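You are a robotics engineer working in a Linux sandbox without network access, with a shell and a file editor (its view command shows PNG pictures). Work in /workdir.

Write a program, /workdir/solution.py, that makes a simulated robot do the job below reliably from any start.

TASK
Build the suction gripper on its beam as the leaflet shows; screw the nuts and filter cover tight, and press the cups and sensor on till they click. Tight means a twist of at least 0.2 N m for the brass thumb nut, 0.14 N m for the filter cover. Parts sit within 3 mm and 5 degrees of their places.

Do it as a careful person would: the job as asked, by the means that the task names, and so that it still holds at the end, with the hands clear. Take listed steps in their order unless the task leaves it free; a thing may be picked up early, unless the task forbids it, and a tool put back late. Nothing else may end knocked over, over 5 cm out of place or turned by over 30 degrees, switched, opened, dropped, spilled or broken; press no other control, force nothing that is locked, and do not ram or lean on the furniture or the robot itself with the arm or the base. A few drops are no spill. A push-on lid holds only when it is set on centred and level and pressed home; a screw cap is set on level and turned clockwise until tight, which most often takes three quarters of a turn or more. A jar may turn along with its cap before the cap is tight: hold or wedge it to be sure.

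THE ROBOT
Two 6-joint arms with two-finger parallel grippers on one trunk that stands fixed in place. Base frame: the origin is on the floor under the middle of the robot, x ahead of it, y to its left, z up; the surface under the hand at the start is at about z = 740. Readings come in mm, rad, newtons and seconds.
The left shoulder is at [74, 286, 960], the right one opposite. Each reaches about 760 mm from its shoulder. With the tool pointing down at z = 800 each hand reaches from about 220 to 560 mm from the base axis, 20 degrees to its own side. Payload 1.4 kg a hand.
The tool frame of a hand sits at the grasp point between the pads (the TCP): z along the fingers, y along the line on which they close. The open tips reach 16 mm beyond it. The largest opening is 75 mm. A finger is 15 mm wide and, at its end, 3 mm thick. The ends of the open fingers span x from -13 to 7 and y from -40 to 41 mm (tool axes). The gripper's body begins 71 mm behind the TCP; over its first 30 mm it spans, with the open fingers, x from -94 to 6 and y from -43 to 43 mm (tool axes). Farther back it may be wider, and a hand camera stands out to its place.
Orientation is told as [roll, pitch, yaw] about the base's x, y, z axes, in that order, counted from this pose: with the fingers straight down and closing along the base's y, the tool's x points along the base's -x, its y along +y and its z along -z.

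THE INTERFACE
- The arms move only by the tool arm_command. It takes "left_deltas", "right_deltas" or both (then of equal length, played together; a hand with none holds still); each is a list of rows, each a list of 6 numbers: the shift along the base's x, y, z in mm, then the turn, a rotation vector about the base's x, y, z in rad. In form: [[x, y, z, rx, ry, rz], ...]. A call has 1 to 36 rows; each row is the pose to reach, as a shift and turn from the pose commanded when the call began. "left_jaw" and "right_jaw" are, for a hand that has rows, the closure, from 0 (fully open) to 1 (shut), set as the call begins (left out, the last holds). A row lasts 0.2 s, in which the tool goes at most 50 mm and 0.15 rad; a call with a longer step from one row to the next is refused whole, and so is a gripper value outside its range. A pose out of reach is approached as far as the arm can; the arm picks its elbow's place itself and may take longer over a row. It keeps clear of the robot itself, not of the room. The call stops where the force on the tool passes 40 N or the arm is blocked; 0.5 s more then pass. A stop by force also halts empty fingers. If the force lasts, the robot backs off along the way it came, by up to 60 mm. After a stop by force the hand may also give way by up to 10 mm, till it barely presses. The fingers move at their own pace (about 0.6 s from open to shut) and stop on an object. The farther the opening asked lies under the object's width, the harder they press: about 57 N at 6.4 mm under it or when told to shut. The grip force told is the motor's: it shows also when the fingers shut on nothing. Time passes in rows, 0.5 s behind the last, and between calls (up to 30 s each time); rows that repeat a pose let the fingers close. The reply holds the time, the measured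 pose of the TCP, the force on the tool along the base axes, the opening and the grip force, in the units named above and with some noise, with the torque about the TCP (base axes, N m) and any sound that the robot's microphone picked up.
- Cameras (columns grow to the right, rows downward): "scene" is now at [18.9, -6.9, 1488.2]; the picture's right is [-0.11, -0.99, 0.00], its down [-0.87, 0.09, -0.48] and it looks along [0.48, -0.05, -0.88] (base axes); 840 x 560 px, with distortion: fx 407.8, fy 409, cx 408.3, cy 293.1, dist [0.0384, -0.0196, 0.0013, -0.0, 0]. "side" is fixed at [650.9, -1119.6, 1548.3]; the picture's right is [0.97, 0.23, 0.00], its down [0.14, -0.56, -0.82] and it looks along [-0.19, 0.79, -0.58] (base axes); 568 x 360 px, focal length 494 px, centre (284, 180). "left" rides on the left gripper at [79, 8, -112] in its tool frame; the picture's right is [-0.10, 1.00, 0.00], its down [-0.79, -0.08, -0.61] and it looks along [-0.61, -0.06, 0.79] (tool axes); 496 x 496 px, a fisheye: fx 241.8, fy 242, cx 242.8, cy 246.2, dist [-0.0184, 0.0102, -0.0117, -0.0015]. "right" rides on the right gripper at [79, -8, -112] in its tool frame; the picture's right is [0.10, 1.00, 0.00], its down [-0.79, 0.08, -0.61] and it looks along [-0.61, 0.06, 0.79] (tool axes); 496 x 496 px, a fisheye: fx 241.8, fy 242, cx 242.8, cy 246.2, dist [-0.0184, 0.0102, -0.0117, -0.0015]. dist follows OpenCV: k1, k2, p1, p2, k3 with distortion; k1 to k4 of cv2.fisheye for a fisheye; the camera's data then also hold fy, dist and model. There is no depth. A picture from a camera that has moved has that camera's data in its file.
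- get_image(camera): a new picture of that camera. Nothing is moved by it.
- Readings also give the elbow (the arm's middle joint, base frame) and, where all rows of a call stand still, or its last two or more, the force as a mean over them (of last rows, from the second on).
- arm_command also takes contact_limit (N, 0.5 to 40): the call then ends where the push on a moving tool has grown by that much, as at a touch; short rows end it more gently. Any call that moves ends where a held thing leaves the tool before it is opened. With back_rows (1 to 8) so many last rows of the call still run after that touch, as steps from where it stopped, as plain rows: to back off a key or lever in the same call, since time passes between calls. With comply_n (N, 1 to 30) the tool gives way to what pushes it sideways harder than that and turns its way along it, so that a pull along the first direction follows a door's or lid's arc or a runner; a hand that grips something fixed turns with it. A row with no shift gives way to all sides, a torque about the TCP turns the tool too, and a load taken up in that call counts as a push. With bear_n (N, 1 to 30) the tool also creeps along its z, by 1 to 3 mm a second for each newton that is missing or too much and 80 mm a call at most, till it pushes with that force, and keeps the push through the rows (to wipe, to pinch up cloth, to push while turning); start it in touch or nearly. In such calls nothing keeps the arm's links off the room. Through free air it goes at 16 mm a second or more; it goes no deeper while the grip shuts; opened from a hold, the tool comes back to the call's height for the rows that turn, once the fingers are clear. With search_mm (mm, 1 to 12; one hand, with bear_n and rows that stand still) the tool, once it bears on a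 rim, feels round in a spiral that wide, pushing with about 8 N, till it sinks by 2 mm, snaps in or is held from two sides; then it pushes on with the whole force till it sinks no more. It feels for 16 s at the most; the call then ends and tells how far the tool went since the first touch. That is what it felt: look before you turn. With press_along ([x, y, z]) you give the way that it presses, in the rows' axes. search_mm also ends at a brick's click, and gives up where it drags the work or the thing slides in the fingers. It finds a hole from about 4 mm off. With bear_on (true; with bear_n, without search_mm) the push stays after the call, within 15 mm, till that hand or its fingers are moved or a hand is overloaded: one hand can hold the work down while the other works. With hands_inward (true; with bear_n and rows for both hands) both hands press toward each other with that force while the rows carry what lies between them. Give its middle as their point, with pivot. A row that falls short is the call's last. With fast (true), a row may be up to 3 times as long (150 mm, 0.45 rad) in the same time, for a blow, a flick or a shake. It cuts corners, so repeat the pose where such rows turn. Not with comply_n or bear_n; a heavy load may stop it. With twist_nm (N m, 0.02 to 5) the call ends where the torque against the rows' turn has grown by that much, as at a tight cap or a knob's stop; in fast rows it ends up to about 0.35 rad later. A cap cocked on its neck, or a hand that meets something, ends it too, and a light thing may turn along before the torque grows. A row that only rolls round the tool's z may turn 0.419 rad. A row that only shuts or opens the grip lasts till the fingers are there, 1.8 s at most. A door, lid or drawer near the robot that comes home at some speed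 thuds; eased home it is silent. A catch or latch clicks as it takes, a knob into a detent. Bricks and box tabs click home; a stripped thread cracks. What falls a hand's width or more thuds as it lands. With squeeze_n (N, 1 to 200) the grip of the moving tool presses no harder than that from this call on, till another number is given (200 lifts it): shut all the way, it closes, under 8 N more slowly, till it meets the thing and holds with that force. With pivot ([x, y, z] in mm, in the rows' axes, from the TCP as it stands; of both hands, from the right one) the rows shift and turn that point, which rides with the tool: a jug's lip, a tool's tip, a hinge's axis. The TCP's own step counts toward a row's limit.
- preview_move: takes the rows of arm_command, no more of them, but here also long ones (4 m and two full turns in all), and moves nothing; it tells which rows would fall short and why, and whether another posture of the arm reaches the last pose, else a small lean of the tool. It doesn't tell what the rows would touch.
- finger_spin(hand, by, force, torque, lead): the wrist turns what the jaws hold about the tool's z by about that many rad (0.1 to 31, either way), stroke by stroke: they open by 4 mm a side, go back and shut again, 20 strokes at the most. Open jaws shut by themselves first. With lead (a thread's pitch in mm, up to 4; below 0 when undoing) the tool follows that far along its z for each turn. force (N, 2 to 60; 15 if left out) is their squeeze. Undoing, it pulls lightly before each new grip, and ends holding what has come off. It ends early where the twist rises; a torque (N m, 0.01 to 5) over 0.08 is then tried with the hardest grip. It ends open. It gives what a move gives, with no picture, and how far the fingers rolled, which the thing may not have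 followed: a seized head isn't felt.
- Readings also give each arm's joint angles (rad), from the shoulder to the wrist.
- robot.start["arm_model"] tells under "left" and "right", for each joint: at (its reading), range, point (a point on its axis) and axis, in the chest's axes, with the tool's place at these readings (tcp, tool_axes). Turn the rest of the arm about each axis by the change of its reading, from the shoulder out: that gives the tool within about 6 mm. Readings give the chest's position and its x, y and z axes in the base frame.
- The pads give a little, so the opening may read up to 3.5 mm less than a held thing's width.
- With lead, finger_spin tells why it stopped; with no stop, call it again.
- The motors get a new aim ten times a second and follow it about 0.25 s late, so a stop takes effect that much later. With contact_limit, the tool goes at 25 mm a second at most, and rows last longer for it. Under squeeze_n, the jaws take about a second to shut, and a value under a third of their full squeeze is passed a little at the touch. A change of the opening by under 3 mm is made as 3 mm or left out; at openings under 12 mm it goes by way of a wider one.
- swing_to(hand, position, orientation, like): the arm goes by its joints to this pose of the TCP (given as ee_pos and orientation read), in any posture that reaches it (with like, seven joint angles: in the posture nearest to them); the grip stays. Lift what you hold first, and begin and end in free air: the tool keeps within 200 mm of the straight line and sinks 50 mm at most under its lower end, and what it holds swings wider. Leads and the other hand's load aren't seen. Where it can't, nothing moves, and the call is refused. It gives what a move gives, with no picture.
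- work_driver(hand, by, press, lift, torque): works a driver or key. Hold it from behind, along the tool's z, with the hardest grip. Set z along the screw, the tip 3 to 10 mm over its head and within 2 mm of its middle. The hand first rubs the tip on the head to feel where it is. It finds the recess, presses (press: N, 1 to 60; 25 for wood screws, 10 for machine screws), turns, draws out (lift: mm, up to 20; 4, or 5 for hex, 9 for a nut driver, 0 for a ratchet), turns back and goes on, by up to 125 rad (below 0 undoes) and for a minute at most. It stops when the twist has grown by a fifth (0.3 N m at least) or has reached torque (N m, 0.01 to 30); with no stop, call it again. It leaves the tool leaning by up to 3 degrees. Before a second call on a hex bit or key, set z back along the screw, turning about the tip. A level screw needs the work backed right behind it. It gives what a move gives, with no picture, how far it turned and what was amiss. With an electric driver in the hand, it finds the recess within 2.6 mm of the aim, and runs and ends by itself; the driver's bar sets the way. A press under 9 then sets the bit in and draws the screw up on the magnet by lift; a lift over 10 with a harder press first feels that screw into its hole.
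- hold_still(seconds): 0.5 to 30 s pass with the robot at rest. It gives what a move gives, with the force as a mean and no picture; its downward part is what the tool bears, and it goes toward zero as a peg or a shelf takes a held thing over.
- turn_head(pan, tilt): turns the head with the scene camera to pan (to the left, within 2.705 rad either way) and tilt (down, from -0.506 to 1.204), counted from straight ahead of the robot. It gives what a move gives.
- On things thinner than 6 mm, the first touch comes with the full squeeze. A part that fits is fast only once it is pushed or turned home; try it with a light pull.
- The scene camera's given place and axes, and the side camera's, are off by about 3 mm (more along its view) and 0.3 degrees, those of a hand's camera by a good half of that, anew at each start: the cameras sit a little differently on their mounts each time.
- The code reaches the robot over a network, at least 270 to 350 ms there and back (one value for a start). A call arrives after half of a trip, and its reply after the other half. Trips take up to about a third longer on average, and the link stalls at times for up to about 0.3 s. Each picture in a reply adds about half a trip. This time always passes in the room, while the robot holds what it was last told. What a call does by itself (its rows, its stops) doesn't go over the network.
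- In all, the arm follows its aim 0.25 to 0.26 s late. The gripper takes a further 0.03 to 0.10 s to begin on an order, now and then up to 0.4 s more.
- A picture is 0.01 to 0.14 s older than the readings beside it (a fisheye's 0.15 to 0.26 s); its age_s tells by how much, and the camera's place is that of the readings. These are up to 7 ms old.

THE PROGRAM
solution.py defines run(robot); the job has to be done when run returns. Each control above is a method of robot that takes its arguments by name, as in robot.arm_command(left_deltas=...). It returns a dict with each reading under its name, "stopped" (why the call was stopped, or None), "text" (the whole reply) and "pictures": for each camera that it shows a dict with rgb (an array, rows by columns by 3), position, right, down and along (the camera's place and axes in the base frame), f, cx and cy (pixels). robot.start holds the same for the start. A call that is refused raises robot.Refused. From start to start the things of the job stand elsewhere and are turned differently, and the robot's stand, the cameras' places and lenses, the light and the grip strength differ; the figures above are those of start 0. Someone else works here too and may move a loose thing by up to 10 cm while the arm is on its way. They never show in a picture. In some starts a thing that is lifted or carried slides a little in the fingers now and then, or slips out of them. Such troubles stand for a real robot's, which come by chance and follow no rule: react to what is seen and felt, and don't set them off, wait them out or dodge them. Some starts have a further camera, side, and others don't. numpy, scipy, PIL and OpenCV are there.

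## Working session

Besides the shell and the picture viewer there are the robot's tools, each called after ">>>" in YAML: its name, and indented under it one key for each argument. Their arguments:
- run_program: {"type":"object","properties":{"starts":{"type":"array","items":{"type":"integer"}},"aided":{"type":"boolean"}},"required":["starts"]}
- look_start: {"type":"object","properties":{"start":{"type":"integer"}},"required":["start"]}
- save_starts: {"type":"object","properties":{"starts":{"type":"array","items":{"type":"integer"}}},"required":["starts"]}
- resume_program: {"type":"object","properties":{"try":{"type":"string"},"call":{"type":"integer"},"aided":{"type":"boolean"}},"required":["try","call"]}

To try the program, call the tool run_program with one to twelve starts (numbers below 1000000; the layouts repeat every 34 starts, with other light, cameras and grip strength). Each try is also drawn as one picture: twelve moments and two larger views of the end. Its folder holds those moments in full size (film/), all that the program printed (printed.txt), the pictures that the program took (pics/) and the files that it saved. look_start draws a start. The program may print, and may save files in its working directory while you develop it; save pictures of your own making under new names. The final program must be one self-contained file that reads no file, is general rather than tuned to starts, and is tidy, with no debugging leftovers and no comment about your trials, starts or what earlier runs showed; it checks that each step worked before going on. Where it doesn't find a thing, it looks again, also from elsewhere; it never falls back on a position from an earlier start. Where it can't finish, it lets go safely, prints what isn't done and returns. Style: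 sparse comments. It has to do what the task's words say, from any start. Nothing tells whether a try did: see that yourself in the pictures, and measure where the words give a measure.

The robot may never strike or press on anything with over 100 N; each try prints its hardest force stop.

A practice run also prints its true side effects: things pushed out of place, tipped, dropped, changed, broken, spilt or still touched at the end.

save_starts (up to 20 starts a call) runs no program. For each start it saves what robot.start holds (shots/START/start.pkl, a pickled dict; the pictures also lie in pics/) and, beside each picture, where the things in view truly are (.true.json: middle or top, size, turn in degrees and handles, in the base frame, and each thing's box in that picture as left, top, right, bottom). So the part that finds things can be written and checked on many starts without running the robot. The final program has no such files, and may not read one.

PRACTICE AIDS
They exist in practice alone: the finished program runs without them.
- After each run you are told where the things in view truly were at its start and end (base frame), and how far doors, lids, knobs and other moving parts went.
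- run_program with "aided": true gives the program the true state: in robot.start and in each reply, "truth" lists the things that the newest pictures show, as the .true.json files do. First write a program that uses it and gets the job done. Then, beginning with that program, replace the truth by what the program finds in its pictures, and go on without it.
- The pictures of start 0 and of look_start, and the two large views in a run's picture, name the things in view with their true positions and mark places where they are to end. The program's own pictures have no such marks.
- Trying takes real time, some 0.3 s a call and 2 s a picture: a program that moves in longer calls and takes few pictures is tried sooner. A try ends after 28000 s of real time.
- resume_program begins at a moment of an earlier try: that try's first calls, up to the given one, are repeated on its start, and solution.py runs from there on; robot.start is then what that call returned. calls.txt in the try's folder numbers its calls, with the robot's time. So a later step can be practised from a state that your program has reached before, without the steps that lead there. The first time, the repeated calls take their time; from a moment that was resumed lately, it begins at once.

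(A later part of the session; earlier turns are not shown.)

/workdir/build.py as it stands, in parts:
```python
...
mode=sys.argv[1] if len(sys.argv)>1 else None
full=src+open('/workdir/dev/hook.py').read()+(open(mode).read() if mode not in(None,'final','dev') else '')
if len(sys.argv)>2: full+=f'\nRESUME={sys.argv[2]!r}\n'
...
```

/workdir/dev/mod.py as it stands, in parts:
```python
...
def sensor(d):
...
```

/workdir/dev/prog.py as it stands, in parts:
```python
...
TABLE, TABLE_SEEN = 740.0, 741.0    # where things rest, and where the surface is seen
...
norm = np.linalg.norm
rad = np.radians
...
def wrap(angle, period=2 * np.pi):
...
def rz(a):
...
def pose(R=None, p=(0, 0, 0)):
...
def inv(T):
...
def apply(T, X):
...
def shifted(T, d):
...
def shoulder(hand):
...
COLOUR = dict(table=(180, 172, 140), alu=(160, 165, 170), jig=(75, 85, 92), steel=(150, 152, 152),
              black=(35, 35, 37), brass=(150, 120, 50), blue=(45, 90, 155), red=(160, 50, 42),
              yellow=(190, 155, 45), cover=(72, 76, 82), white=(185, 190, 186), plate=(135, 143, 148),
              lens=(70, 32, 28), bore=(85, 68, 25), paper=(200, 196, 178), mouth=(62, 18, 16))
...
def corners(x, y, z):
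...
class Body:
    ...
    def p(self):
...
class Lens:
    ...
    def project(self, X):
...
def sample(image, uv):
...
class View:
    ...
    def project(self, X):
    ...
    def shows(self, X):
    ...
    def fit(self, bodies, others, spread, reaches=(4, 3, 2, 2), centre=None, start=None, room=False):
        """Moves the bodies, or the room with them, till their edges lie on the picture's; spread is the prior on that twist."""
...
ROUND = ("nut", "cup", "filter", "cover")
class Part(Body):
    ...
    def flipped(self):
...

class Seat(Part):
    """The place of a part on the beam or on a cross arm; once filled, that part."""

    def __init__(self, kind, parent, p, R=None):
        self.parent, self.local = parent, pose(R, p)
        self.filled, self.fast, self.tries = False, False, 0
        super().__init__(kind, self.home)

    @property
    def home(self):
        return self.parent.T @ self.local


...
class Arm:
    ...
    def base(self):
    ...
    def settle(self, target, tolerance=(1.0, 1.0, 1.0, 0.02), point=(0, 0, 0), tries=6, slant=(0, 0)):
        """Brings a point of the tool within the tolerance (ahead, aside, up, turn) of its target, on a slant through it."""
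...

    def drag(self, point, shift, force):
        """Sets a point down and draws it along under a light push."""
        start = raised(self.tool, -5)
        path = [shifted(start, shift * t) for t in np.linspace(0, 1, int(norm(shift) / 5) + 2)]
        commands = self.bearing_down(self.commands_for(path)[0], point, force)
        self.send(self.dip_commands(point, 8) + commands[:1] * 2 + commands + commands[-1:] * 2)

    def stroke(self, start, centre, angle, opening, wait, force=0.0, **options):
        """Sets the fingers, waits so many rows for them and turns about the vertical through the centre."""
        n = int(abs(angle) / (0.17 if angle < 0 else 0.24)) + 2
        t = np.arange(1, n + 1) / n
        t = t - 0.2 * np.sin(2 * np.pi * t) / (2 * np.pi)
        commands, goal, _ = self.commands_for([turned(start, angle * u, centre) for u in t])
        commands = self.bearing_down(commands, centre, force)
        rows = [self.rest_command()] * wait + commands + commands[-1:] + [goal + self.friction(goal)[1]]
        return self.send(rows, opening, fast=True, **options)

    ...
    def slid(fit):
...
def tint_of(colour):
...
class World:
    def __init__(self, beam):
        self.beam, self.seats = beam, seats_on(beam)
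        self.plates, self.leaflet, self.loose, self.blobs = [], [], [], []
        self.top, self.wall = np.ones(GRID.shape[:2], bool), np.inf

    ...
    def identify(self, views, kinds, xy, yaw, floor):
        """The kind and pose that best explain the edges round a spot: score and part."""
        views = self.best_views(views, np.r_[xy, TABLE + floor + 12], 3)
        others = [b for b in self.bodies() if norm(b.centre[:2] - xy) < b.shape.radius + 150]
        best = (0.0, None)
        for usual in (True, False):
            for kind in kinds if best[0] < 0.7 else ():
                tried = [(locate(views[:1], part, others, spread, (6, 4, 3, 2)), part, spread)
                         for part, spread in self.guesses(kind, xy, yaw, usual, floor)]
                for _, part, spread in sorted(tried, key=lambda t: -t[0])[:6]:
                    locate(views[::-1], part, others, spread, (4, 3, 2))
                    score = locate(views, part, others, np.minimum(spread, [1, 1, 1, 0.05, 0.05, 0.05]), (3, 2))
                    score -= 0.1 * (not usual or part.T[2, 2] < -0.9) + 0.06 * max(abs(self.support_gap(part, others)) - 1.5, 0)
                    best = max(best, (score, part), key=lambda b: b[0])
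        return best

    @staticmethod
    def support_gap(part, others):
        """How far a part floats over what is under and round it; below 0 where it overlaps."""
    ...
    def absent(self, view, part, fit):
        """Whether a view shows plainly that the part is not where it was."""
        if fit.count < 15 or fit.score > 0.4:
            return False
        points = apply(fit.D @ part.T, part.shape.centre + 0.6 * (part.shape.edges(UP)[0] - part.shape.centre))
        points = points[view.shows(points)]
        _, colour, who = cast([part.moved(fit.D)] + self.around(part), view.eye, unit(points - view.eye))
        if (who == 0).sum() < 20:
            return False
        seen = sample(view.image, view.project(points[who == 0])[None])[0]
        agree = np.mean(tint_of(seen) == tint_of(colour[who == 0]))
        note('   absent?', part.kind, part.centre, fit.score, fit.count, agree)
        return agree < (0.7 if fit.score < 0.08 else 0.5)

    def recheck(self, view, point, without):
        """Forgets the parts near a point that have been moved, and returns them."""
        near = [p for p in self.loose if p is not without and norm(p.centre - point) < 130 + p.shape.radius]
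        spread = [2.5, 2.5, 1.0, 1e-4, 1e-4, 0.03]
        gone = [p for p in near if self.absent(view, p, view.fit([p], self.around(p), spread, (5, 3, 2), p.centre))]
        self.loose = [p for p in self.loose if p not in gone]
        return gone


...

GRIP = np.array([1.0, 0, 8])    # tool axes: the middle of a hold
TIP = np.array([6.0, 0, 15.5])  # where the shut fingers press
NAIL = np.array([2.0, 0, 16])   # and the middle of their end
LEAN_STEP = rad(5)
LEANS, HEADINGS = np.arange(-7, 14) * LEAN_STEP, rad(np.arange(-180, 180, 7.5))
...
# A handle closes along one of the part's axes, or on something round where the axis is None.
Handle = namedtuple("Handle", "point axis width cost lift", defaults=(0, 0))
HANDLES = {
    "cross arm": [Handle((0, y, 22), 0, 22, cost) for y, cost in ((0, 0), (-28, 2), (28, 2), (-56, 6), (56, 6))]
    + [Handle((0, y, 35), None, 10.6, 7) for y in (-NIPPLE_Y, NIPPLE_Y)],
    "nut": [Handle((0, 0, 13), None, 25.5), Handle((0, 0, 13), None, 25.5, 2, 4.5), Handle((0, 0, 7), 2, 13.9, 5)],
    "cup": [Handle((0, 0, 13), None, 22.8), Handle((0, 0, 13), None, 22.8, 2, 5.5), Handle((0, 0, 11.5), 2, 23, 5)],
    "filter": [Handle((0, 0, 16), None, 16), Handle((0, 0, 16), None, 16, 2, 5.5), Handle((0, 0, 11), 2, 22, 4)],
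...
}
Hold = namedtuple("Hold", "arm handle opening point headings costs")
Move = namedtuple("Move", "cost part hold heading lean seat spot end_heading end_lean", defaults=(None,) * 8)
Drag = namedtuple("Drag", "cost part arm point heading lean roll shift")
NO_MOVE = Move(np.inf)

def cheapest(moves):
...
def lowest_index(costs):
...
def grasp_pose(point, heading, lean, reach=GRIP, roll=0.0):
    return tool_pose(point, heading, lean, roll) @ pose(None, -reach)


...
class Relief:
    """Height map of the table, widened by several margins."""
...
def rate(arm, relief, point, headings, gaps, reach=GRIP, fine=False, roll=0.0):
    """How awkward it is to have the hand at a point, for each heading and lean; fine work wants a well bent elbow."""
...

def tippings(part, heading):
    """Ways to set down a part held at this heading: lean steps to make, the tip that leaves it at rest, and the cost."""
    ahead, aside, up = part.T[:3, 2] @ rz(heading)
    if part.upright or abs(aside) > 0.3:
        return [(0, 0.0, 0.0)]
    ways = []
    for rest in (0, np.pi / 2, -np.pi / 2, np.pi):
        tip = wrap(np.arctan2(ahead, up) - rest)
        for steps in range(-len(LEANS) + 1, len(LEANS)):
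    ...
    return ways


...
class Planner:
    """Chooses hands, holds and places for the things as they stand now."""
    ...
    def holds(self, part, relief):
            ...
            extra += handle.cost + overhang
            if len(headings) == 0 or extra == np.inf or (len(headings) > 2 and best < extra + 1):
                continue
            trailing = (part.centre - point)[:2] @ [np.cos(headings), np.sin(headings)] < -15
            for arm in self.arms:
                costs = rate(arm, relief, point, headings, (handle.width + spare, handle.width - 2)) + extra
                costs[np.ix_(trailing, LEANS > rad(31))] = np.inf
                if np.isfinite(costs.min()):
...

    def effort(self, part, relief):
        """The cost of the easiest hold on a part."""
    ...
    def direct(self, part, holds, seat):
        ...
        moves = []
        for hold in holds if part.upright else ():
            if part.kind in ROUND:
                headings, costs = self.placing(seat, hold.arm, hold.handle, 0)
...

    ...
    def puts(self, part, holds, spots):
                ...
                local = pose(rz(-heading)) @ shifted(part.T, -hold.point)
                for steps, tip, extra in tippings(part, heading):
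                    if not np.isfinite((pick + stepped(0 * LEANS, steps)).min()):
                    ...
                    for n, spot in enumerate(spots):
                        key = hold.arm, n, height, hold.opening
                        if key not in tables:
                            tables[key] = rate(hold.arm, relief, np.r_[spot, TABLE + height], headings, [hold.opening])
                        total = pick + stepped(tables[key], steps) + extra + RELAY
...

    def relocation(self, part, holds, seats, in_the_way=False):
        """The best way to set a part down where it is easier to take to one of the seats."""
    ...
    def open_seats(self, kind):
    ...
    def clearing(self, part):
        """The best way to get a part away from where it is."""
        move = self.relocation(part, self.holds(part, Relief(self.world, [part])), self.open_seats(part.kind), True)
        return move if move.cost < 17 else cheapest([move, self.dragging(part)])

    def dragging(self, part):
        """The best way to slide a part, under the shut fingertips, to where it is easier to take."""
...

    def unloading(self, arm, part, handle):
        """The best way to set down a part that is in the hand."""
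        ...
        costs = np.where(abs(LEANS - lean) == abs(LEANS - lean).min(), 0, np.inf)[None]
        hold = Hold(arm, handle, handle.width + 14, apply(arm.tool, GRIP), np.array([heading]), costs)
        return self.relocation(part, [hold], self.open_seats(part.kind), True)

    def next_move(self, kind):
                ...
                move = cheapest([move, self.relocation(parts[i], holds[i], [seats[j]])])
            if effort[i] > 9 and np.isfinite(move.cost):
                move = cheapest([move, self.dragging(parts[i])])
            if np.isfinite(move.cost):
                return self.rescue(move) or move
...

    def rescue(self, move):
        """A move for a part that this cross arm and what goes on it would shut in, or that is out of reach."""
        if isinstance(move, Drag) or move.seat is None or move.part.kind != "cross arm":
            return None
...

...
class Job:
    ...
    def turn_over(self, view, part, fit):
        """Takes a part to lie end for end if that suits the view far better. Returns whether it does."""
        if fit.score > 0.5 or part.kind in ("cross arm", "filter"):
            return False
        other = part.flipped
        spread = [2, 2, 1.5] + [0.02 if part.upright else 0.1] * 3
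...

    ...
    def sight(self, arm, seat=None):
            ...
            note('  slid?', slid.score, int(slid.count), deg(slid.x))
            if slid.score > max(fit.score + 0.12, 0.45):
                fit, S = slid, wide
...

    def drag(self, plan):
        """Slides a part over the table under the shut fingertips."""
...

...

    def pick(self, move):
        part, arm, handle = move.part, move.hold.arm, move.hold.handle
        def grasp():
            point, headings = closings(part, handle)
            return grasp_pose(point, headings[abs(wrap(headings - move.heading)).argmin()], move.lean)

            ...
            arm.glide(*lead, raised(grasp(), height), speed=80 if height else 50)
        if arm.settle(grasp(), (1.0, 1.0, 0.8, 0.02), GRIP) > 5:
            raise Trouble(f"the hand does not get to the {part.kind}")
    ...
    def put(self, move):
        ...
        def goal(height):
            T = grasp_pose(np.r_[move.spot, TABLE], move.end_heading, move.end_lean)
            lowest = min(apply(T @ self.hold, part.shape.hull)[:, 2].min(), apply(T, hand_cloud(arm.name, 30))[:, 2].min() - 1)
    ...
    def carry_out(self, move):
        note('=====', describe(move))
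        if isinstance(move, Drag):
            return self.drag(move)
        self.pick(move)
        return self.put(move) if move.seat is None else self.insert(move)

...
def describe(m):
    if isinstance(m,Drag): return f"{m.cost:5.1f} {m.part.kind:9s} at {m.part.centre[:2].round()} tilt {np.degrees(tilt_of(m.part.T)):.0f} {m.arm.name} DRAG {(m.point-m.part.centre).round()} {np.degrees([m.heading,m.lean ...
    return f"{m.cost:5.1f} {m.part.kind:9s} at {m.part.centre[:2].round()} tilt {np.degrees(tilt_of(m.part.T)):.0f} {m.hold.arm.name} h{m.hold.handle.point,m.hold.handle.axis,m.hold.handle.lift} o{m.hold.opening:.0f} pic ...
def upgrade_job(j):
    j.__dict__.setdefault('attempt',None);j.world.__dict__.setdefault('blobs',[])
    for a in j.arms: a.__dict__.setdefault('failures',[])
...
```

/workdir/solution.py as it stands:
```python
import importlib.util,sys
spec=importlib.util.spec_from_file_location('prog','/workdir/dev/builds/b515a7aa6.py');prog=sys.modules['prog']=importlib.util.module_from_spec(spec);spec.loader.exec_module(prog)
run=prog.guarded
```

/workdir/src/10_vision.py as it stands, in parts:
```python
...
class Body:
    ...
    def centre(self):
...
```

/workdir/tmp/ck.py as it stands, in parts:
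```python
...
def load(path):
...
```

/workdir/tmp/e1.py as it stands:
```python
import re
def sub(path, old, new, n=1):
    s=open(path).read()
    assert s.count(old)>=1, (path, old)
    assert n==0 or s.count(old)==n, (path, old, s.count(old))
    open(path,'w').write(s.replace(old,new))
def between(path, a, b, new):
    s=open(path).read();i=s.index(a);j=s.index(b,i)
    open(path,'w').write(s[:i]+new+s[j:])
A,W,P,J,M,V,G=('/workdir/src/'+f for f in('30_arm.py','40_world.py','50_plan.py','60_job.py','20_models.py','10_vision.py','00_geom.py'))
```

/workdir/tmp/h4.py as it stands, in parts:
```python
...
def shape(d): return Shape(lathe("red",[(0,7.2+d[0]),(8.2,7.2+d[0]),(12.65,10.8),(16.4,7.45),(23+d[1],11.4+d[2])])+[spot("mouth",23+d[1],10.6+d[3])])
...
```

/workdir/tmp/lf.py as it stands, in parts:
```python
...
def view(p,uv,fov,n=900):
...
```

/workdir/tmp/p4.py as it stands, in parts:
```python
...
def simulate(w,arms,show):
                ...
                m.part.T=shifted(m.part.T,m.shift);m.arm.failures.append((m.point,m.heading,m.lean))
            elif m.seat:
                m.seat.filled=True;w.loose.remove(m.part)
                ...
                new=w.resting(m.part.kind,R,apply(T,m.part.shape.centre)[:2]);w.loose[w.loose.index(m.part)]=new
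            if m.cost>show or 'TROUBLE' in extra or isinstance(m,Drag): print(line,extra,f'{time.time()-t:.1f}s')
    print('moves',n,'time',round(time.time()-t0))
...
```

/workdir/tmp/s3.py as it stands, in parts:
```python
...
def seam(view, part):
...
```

```bash
cd /workdir/tmp; cat > e50.py <<'EOF'
from e1 import *
# --- pinches replace drags
sub(P,'NAIL = np.array([2.0, 0, 16])   # and the middle of their end\n','PINCH = (2.0, 0, 13.5)          # and a hold with their very ends\n')
sub(P,'GRIP = np.array([1.0, 0, 8])    # tool axes','GRIP = (1.0, 0, 8)              # tool axes')
sub(P,'TIP = np.array([6.0, 0, 15.5])  # where','TIP = (6.0, 0, 15.5)            # where')
sub(P,'Handle = namedtuple("Handle", "point axis width cost lift", defaults=(0, 0))','Handle = namedtuple("Handle", "point axis width cost lift reach roll", defaults=(0, 0, GRIP, 0))')
sub(P,'''Hold = namedtuple("Hold"''','''for _kind, _lifts in (("nut", (0.5,)), ("cup", (2, 6.5))):
    HANDLES[_kind] += [HANDLES[_kind][0]._replace(cost=6 + abs(roll) / 15, lift=lift, reach=PINCH, roll=rad(roll))
                       for roll in (0, 15, -15, 30, -30, 45, -45) for lift in _lifts]
Hold = namedtuple("Hold"''')
sub(P,'Drag = namedtuple("Drag", "cost part arm point heading lean roll shift")\n','')
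sub(P,'pose(None, -reach)','pose(None, np.negative(reach))')
between(P,'def tippings(part, heading):','    ways = []','''def tippings(part, heading, roll=0.0):
    """Ways to set down a part held at this heading: lean steps to make, the tip that leaves it at rest, and the cost."""
    ahead, aside, up = part.T[:3, 2] @ rz(heading)
    if roll:
        return [(-steps, 0.0, 0.5 * (steps - abs(roll) / rad(25))**2) for steps in range(4)]
    if part.upright or abs(aside) > 0.3:
        return [(0, 0.0, 0.0)]
''')
sub(P,'''            if len(headings) == 0 or extra == np.inf or (len(headings) > 2 and best < extra + 1):
                continue
''','''            standing = len(headings) > 2
            if len(headings) == 0 or extra == np.inf or (best < extra + 1 if standing else handle.reach == PINCH):
                continue
''')
sub(P,'''                costs = rate(arm, relief, point, headings, (handle.width + spare, handle.width - 2)) + extra
''','''                gaps = handle.width + spare, handle.width - 2
                costs = rate(arm, relief, point, headings, gaps, handle.reach, roll=handle.roll) + extra
''')
sub(P,'''        for hold in holds if part.upright else ():
            if part.kind in ROUND:''','''        for hold in [hold for hold in holds if part.upright and hold.handle.reach == GRIP]:
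            if part.kind in ROUND:''')
sub(P,'for steps, tip, extra in tippings(part, heading):','for steps, tip, extra in tippings(part, heading, hold.handle.roll):')
sub(P,'''                        key = hold.arm, n, height, hold.opening
                        if key not in tables:
                            tables[key] = rate(hold.arm, relief, np.r_[spot, TABLE + height], headings, [hold.opening])''','''                        key = hold.arm, n, height, hold.opening, hold.handle.reach
                        if key not in tables:
                            tables[key] = rate(hold.arm, relief, np.r_[spot, TABLE + height], headings, [hold.opening], key[-1])''')
between(P,'        move = self.relocation(part, self.holds(part, Relief(self.world, [part])), self.open_seats(part.kind), True)','    def unloading','''        return self.relocation(part, self.holds(part, Relief(self.world, [part])), self.open_seats(part.kind), True)

''')
sub(P,'''            if effort[i] > 9 and np.isfinite(move.cost):
                move = cheapest([move, self.dragging(parts[i])])
''','')
sub(P,'if isinstance(move, Drag) or move.seat is None','if move.seat is None')
sub(P,'apply(arm.tool, GRIP), np.array([heading]), costs)','apply(arm.tool, handle.reach), np.array([heading]), costs)')
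between(J,'    def drag(self, plan):','    def pick(self','')
sub(J,'''        if isinstance(move, Drag):
            return self.drag(move)
''','')
between(A,'    def drag(self, point','    def stroke(','')
sub(J,'headings[abs(wrap(headings - move.heading)).argmin()], move.lean)','headings[abs(wrap(headings - move.heading)).argmin()], move.lean, handle.reach, handle.roll)')
sub(J,'if arm.settle(grasp(), (1.0, 1.0, 0.8, 0.02), GRIP) > 5:','if arm.settle(grasp(), (1.0, 1.0, 0.8, 0.02), handle.reach) > 5:')
sub(J,'T = grasp_pose(np.r_[move.spot, TABLE], move.end_heading, move.end_lean)','T = grasp_pose(np.r_[move.spot, TABLE], move.end_heading, move.end_lean, self.handle.reach)')
sub('/workdir/dev/hook.py',[l for l in open('/workdir/dev/hook.py') if 'isinstance(m,Drag)' in l][0],'')
sub('/workdir/dev/hook.py','m.hold.handle.lift}','m.hold.handle.lift}{" PINCH %.0f"%np.degrees(m.hold.handle.roll) if m.hold.handle.reach!=GRIP else ""}'.replace('"',"'"))
sub('/workdir/dev/hook.py',"j.world.__dict__.setdefault('blobs',[])","j.world.__dict__.setdefault('blobs',[]);j.world.__dict__.setdefault('vacated',[])")
sub('p4.py','''            if isinstance(m,Drag):
                m.part.T=shifted(m.part.T,m.shift);m.arm.failures.append((m.point,m.heading,m.lean))
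            elif m.seat:''','            if m.seat:')
sub('p4.py',' or isinstance(m,Drag)',' or m.hold.handle.reach!=GRIP')
# --- glare and loop guard
sub(W,'''        agree = np.mean(tint_of(seen) == tint_of(colour[who == 0]))
''','''        glare = seen[:, 1] > 1.2 * COLOUR["table"][1]
        agree = np.mean(glare | (tint_of(seen) == tint_of(colour[who == 0])))
''')
sub(W,'self.plates, self.leaflet, self.loose, self.blobs = [], [], [], []','self.plates, self.leaflet, self.loose, self.blobs, self.vacated = [], [], [], [], []')
sub(W,'''        near = [p for p in self.loose if p is not without and norm(p.centre - point) < 130 + p.shape.radius]
''','''        near = [p for p in self.loose if p is not without and norm(p.centre - point) < 130 + p.shape.radius
                and not any(norm(p.centre - place) < 6 for place in self.vacated)]
''')
sub(W,'''        self.loose = [p for p in self.loose if p not in gone]
''','''        self.loose = [p for p in self.loose if p not in gone]
        self.vacated += [p.centre for p in gone]
''')
# --- the sensor's seam
sub(M,'''class Seat(Part):''','''def seam(view, sensor):
    """How plainly a view shows the seam of the sensor's case near its foot; below 0 where it is near the other end."""
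    eye, heights = apply(inv(sensor.T), view.eye), np.arange(6.9, 23, 0.5)
    across = np.linspace(-0.8, 0.8, 24)
    face = ([9 * np.sign(eye[0])], 16.9 * across) if abs(eye[0]) > 0.7 * abs(eye[1]) else (9 * across, [16.9 * np.sign(eye[1])])
    X = apply(sensor.T, corners(*face, heights)).reshape(len(across), -1, 3)
    X = X[view.shows(X).all(1)]
    if len(X) < 8:
        return 0.0
    shade = np.log(sample(view.image, view.project(X))[..., :2].sum(-1) + 1).mean(0)
    dips = (shade[:-8] + shade[8:]) / 2 - shade[4:-4]
    return dips[:8].max() - dips[-8:].max()


class Seat(Part):''')
sub(J,'''        if fit.score > 0.5 or part.kind in ("cross arm", "filter"):
            return False
''','''        if part.kind == "sensor" and fit.score > 0.25 and seam(view, part) < -0.04:
            part.T = part.flipped.T
            return True
        if fit.score > 0.5 or part.kind in ("cross arm", "filter", "sensor"):
            return False
''')
sub(J,'if slid.score > max(fit.score + 0.12, 0.45):','if slid.score > max(fit.score + 0.12, 0.45) and slid.score * slid.count > fit.score * fit.count:')
sub(W,'''                    best = max(best, (score, part), key=lambda b: b[0])
        return best
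''','''                    best = max(best, (score, part), key=lambda b: b[0])
        if best[1] and best[1].kind == "sensor" and sum(seam(view, best[1]) for view in views) < -0.03:
            best[1].T = best[1].flipped.T
        return best
''')
EOF
python3 e50.py && cd .. && python3 build.py && python3 dev/lint.py dev/prog.py; grep -n "GRIP\|TIP\b" src/*.py | grep -v "def \|GRIPPER" | head -40
```

```text
unused globals ['guarded', 'my_start', 'overlay']
unused methods []
stored, never read []
unknown attrs ['MARGINS', 'OFFSETS', 'STEP', '__dict__']
long lines 12 lines 2634
src/50_plan.py:5:GRIP = (1.0, 0, 8)              # tool axes: the middle of a hold
src/50_plan.py:6:TIP = (6.0, 0, 15.5)            # where the shut fingers press
src/50_plan.py:13:Handle = namedtuple("Handle", "point axis width cost lift reach roll", defaults=(0, 0, GRIP, 0))
src/50_plan.py:203:        for hold in [hold for hold in holds if part.upright and hold.handle.reach == GRIP]:
src/50_plan.py:349:        tables = [rate(arm, relief, point, HEADINGS, [0], TIP, True) + 6 * np.maximum(rad(30) - LEANS, 0) for arm in self.arms]
src/60_job.py:400:        arm.settle(goal(2), (3, 3, 1, 0.05), GRIP, 3)
src/60_job.py:401:        arm.send(arm.dip_commands(apply(arm.tool, GRIP), 3))
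src/60_job.py:603:        arm.settle(at(first), point=GRIP)
src/60_job.py:607:            note('stroke', np.degrees(angle), (apply(arm.tool, GRIP) - home) @ rz(middle), arm.force, arm.twist_about(home), arm.opening, height)
src/60_job.py:617:                arm.settle(at(yaw_of(arm.tool)), (0.7, 0.7, 1, 0.03), GRIP)
src/60_job.py:654:            return grasp_pose(point, heading, lean, TIP)
src/60_job.py:661:        arm.settle(above(2), (0.8, 0.6, 1, 0.03), TIP)
src/60_job.py:662:        note('above', (apply(arm.tool, TIP) - seat.home[:3, 3]) @ rz(heading), seat.p[2] - seat.home[2, 3])
src/60_job.py:663:        arm.send(arm.dip_commands(apply(arm.tool, TIP), 6))
src/60_job.py:664:        note('touch', (apply(arm.tool, TIP) - seat.home[:3, 3]) @ rz(heading))
src/60_job.py:665:        seat.fast = arm.snap_down(apply(arm.tool, TIP))
```

```bash
cd /workdir/tmp; cat > e51.py <<'EOF'
from e1 import *
between(P,'for _kind, _lifts in','Hold = namedtuple','''ROLLS = (0, 15, -15, 30, -30, 45, -45)
HANDLES["nut"] += [Handle((0, 0, 13), None, 25.5, 6 + abs(a) / 15, 0.5, PINCH, rad(a)) for a in ROLLS]
HANDLES["cup"] += [Handle((0, 0, 13), None, 22.8, 6 + abs(a) / 15, lift, PINCH, rad(a)) for a in ROLLS for lift in (2, 6.5)]
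''')
EOF
python3 e51.py; cd ..; python3 build.py; cd tmp; (python3 p4.py 12 042_start2 042_start16 > p4a.txt 2>&1 &  python3 p4.py 12 042_start23 042_start13 > p4b.txt 2>&1; wait); cat p4a.txt p4b.txt
```

```text
===== 042_start2 [597. -28.] {}
 13.0 cup       at [658. -39.] tilt 0 right h((0, 0, 13), None, 6.5) PINCH 30 o39 pick(38,45) -> [ 415.  -297.5] (0,40)  3.2s
 22.0 nut       at [758. 214.] tilt 0 left h((0, 0, 13), None, 0.5) PINCH 30 o34 pick(-15,55) -> [467.5 185. ] (-15,45)  2.0s
 12.9 nut       at [645. 369.] tilt 96 left h((0, 0, 13), None, 4.5) o42 pick(16,55) -> [380.  237.5] (-60,-25)  6.7s
moves 26 time 31
===== 042_start16 [641.  34.] {}
 19.3 cup       at [ 779. -171.] tilt 0 right h((0, 0, 13), None, 6.5) PINCH -45 o32 pick(30,65) -> [ 465. -195.] (15,55)  2.7s
STUCK cup [array([ 779., -120.,  752.]), array([ 470., -312.,  752.])]
===== 042_start23 [588. -19.] {}
STUCK nut [array([782., 276., 747.])]
===== 042_start13 [601.  31.] {}
 17.0 cross arm at [661. 107.] tilt 0 left h((0, -56.15, 35), None, 0) o27 pick(-15,35) -> [527.5 432.5] (90,35)  1.1s
moves 25 time 25
```

```bash
cd /workdir/tmp; cat > f3.py <<'EOF'
from ck import *
import glob
for run,xy in (('042_start2',(758,214)),('042_start23',(782,276)),('042_start16',(780,-120))):
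    f=min(glob.glob(f'/workdir/runs/{run}/ck/*.pkl'),key=lambda f:int(f.split('/')[-1][:-4]))
    j=load(f[len('/workdir/runs/'):]);w=j.world;p=min(w.loose,key=lambda p:norm(p.centre[:2]-xy));P=Planner(w,j.arms);rel=Relief(w,[p])
    print(run,p.kind,p.centre.round(),[ (a.name,a.base.round(),round(norm((p.centre-a.base-shoulder(a.name))[:2]))) for a in j.arms],'effort',round(P.effort(p,rel),1))
    for h in ((13.5,15,17) if p.kind=='nut' else (19.5,22,24)):
      for z in (13.5,15):
        row=[]
        for roll in (15,-15,30,-30,45,-45,60,-60):
            best=(np.inf,)
            for a in j.arms:
                pt=np.r_[p.centre[:2],740+h]
                c=rate(a,rel,pt,HEADINGS,(HANDLES[p.kind][0].width+7,20),np.array([2,0,z]),roll=rad(roll));i,k=lowest_index(c)
                if c[i,k]<best[0]: best=(c[i,k],a.name[0],round(np.degrees(HEADINGS[i])),round(np.degrees(LEANS[k])))
            row.append(f'{roll}: {best[0]:.1f} {best[1:]}' if best[0]<99 else f'{roll}: -')
        print('  ',h,z,' | '.join(row))
EOF
python3 f3.py; grep -h "truly\|cup" /workdir/runs/042_start16/printed.txt | head
```

```text
042_start2 nut [758. 214. 747.] [('left', array([-14.,   1.,   1.]), 718), ('right', array([-6., -5.,  1.]), 875)] effort 17.0
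   13.5 13.5 15: - | -15: - | 30: 6.3 ('l', -15, 55) | -30: - | 45: - | -45: - | 60: - | -60: -
   13.5 15 15: - | -15: - | 30: 3.7 ('l', -15, 55) | -30: - | 45: - | -45: - | 60: - | -60: -
   15 13.5 15: - | -15: - | 30: 3.1 ('l', -30, 60) | -30: - | 45: - | -45: - | 60: - | -60: -
   15 15 15: - | -15: - | 30: 2.4 ('l', -30, 60) | -30: - | 45: 5.2 ('l', -15, 55) | -45: 7.4 ('l', 22, 55) | 60: - | -60: -
   17 13.5 15: - | -15: - | 30: 2.5 ('l', -30, 60) | -30: - | 45: 2.6 ('l', -22, 55) | -45: 4.0 ('l', 22, 60) | 60: 5.4 ('l', -22, 50) | -60: 5.4 ('l', 7, 50)
   17 15 15: 5.5 ('l', 0, 60) | -15: - | 30: 2.4 ('l', -30, 60) | -30: 4.7 ('l', -22, 60) | 45: 2.0 ('l', -15, 55) | -45: 2.7 ('l', 22, 60) | 60: 3.2 ('l', -22, 50) | -60: 3.2 ('l', 7, 50)
042_start23 nut [782. 276. 747.] [('left', array([-8.,  6.,  1.]), 731), ('right', array([-0.,  4.,  1.]), 922)] effort inf
   13.5 13.5 15: - | -15: - | 30: 8.9 ('l', -7, 60) | -30: - | 45: - | -45: - | 60: - | -60: -
   13.5 15 15: - | -15: - | 30: 5.9 ('l', -7, 60) | -30: - | 45: - | -45: - | 60: - | -60: -
   15 13.5 15: - | -15: - | 30: 4.8 ('l', -7, 60) | -30: - | 45: - | -45: - | 60: - | -60: -
   15 15 15: - | -15: - | 30: 3.8 ('l', -7, 60) | -30: - | 45: - | -45: - | 60: - | -60: -
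   17 13.5 15: - | -15: - | 30: 4.2 ('l', -7, 60) | -30: 5.5 ('l', 7, 60) | 45: 4.5 ('l', -15, 60) | -45: 4.5 ('l', 7, 60) | 60: 8.7 ('l', -15, 55) | -60: 8.8 ('l', 15, 55)
   17 15 15: - | -15: - | 30: 3.7 ('l', -7, 60) | -30: 3.9 ('l', 7, 60) | 45: 3.0 ('l', -15, 60) | -45: 3.0 ('l', 7, 60) | 60: 5.4 ('l', -15, 55) | -60: 5.5 ('l', 15, 55)
042_start16 cup [ 779. -120.  752.] [('left', array([4., 6., 1.]), 833), ('right', array([-10.,   9.,   1.]), 749)] effort inf
   19.5 13.5 15: - | -15: - | 30: - | -30: - | 45: - | -45: - | 60: - | -60: -
   19.5 15 15: - | -15: - | 30: - | -30: - | 45: - | -45: - | 60: - | -60: -
   22 13.5 15: - | -15: - | 30: - | -30: - | 45: - | -45: - | 60: - | -60: -
   22 15 15: - | -15: - | 30: - | -30: - | 45: - | -45: 7.5 ('r', 30, 65) | 60: - | -60: -
   24 13.5 15: - | -15: - | 30: - | -30: - | 45: - | -45: - | 60: - | -60: -
   24 15 15: - | -15: - | 30: - | -30: - | 45: - | -45: 7.4 ('r', 30, 65) | 60: - | -60: -
Not done: nut, nut, nut, nut, cup, cup, cup, cup, cup, cup, cup, cup, sensor
```

```bash
cd /workdir/tmp; cat > e52.py <<'EOF'
from e1 import *
sub(P,'PINCH = (2.0, 0, 13.5) ','PINCH = (2.0, 0, 14.5) ')
EOF
python3 e52.py; cd ..; python3 build.py; cd tmp; (python3 p4.py 12 042_start2  > p4a.txt 2>&1 &  python3 p4.py 12 042_start23 > p4b.txt 2>&1; wait); cat p4a.txt p4b.txt; cat ../dev/x/full.py; ls /workdir/runs | sed 's/_start.*//' | uniq -c; du -sh /workdir/runs
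```

```text
===== 042_start2 [597. -28.] {}
 13.0 cup       at [658. -39.] tilt 0 right h((0, 0, 13), None, 6.5) PINCH 30 o39 pick(38,45) -> [ 415.  -297.5] (0,40)  2.2s
 19.8 nut       at [758. 214.] tilt 0 left h((0, 0, 13), None, 0.5) PINCH 30 o34 pick(-15,55) -> [467.5 185. ] (-15,45)  1.6s
 12.9 nut       at [645. 369.] tilt 96 left h((0, 0, 13), None, 4.5) o42 pick(16,55) -> [380.  237.5] (-60,-25)  5.5s
moves 26 time 25
===== 042_start23 [588. -19.] {}
 22.6 nut       at [782. 276.] tilt 0 left h((0, 0, 13), None, 0.5) PINCH 30 o34 pick(-7,60) -> [367.5  35. ] (-45,50)  1.6s
moves 26 time 21

T0=time.time();_ck=checkpoint
def checkpoint(job,shaken):
    _ck(job,shaken)
    if time.time()-T0>85*60: note('END by time');raise Trouble('time')
     12 035
      1 037
     12 038
      1 039
      1 040
      1 041
     12 042
22G	/workdir/runs
```

```bash
cd /workdir; rm -rf runs/035_* runs/037_* runs/039_* runs/040_* runs/041_*; python3 build.py dev/x/full.py; python3 dev/lint.py dev/prog.py; cat solution.py | head -20; df -h . | tail -1
```

```text
unused globals ['guarded', 'my_start', 'overlay']
unused methods []
stored, never read []
unknown attrs ['MARGINS', 'OFFSETS', 'STEP', '__dict__']
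long lines 12 lines 2639
import importlib.util,sys
spec=importlib.util.spec_from_file_location('prog','/workdir/dev/builds/b51a95f70.py');prog=sys.modules['prog']=importlib.util.module_from_spec(spec);spec.loader.exec_module(prog)
run=prog.guarded
/dev/vda        252G   21G   61G  26% /
```

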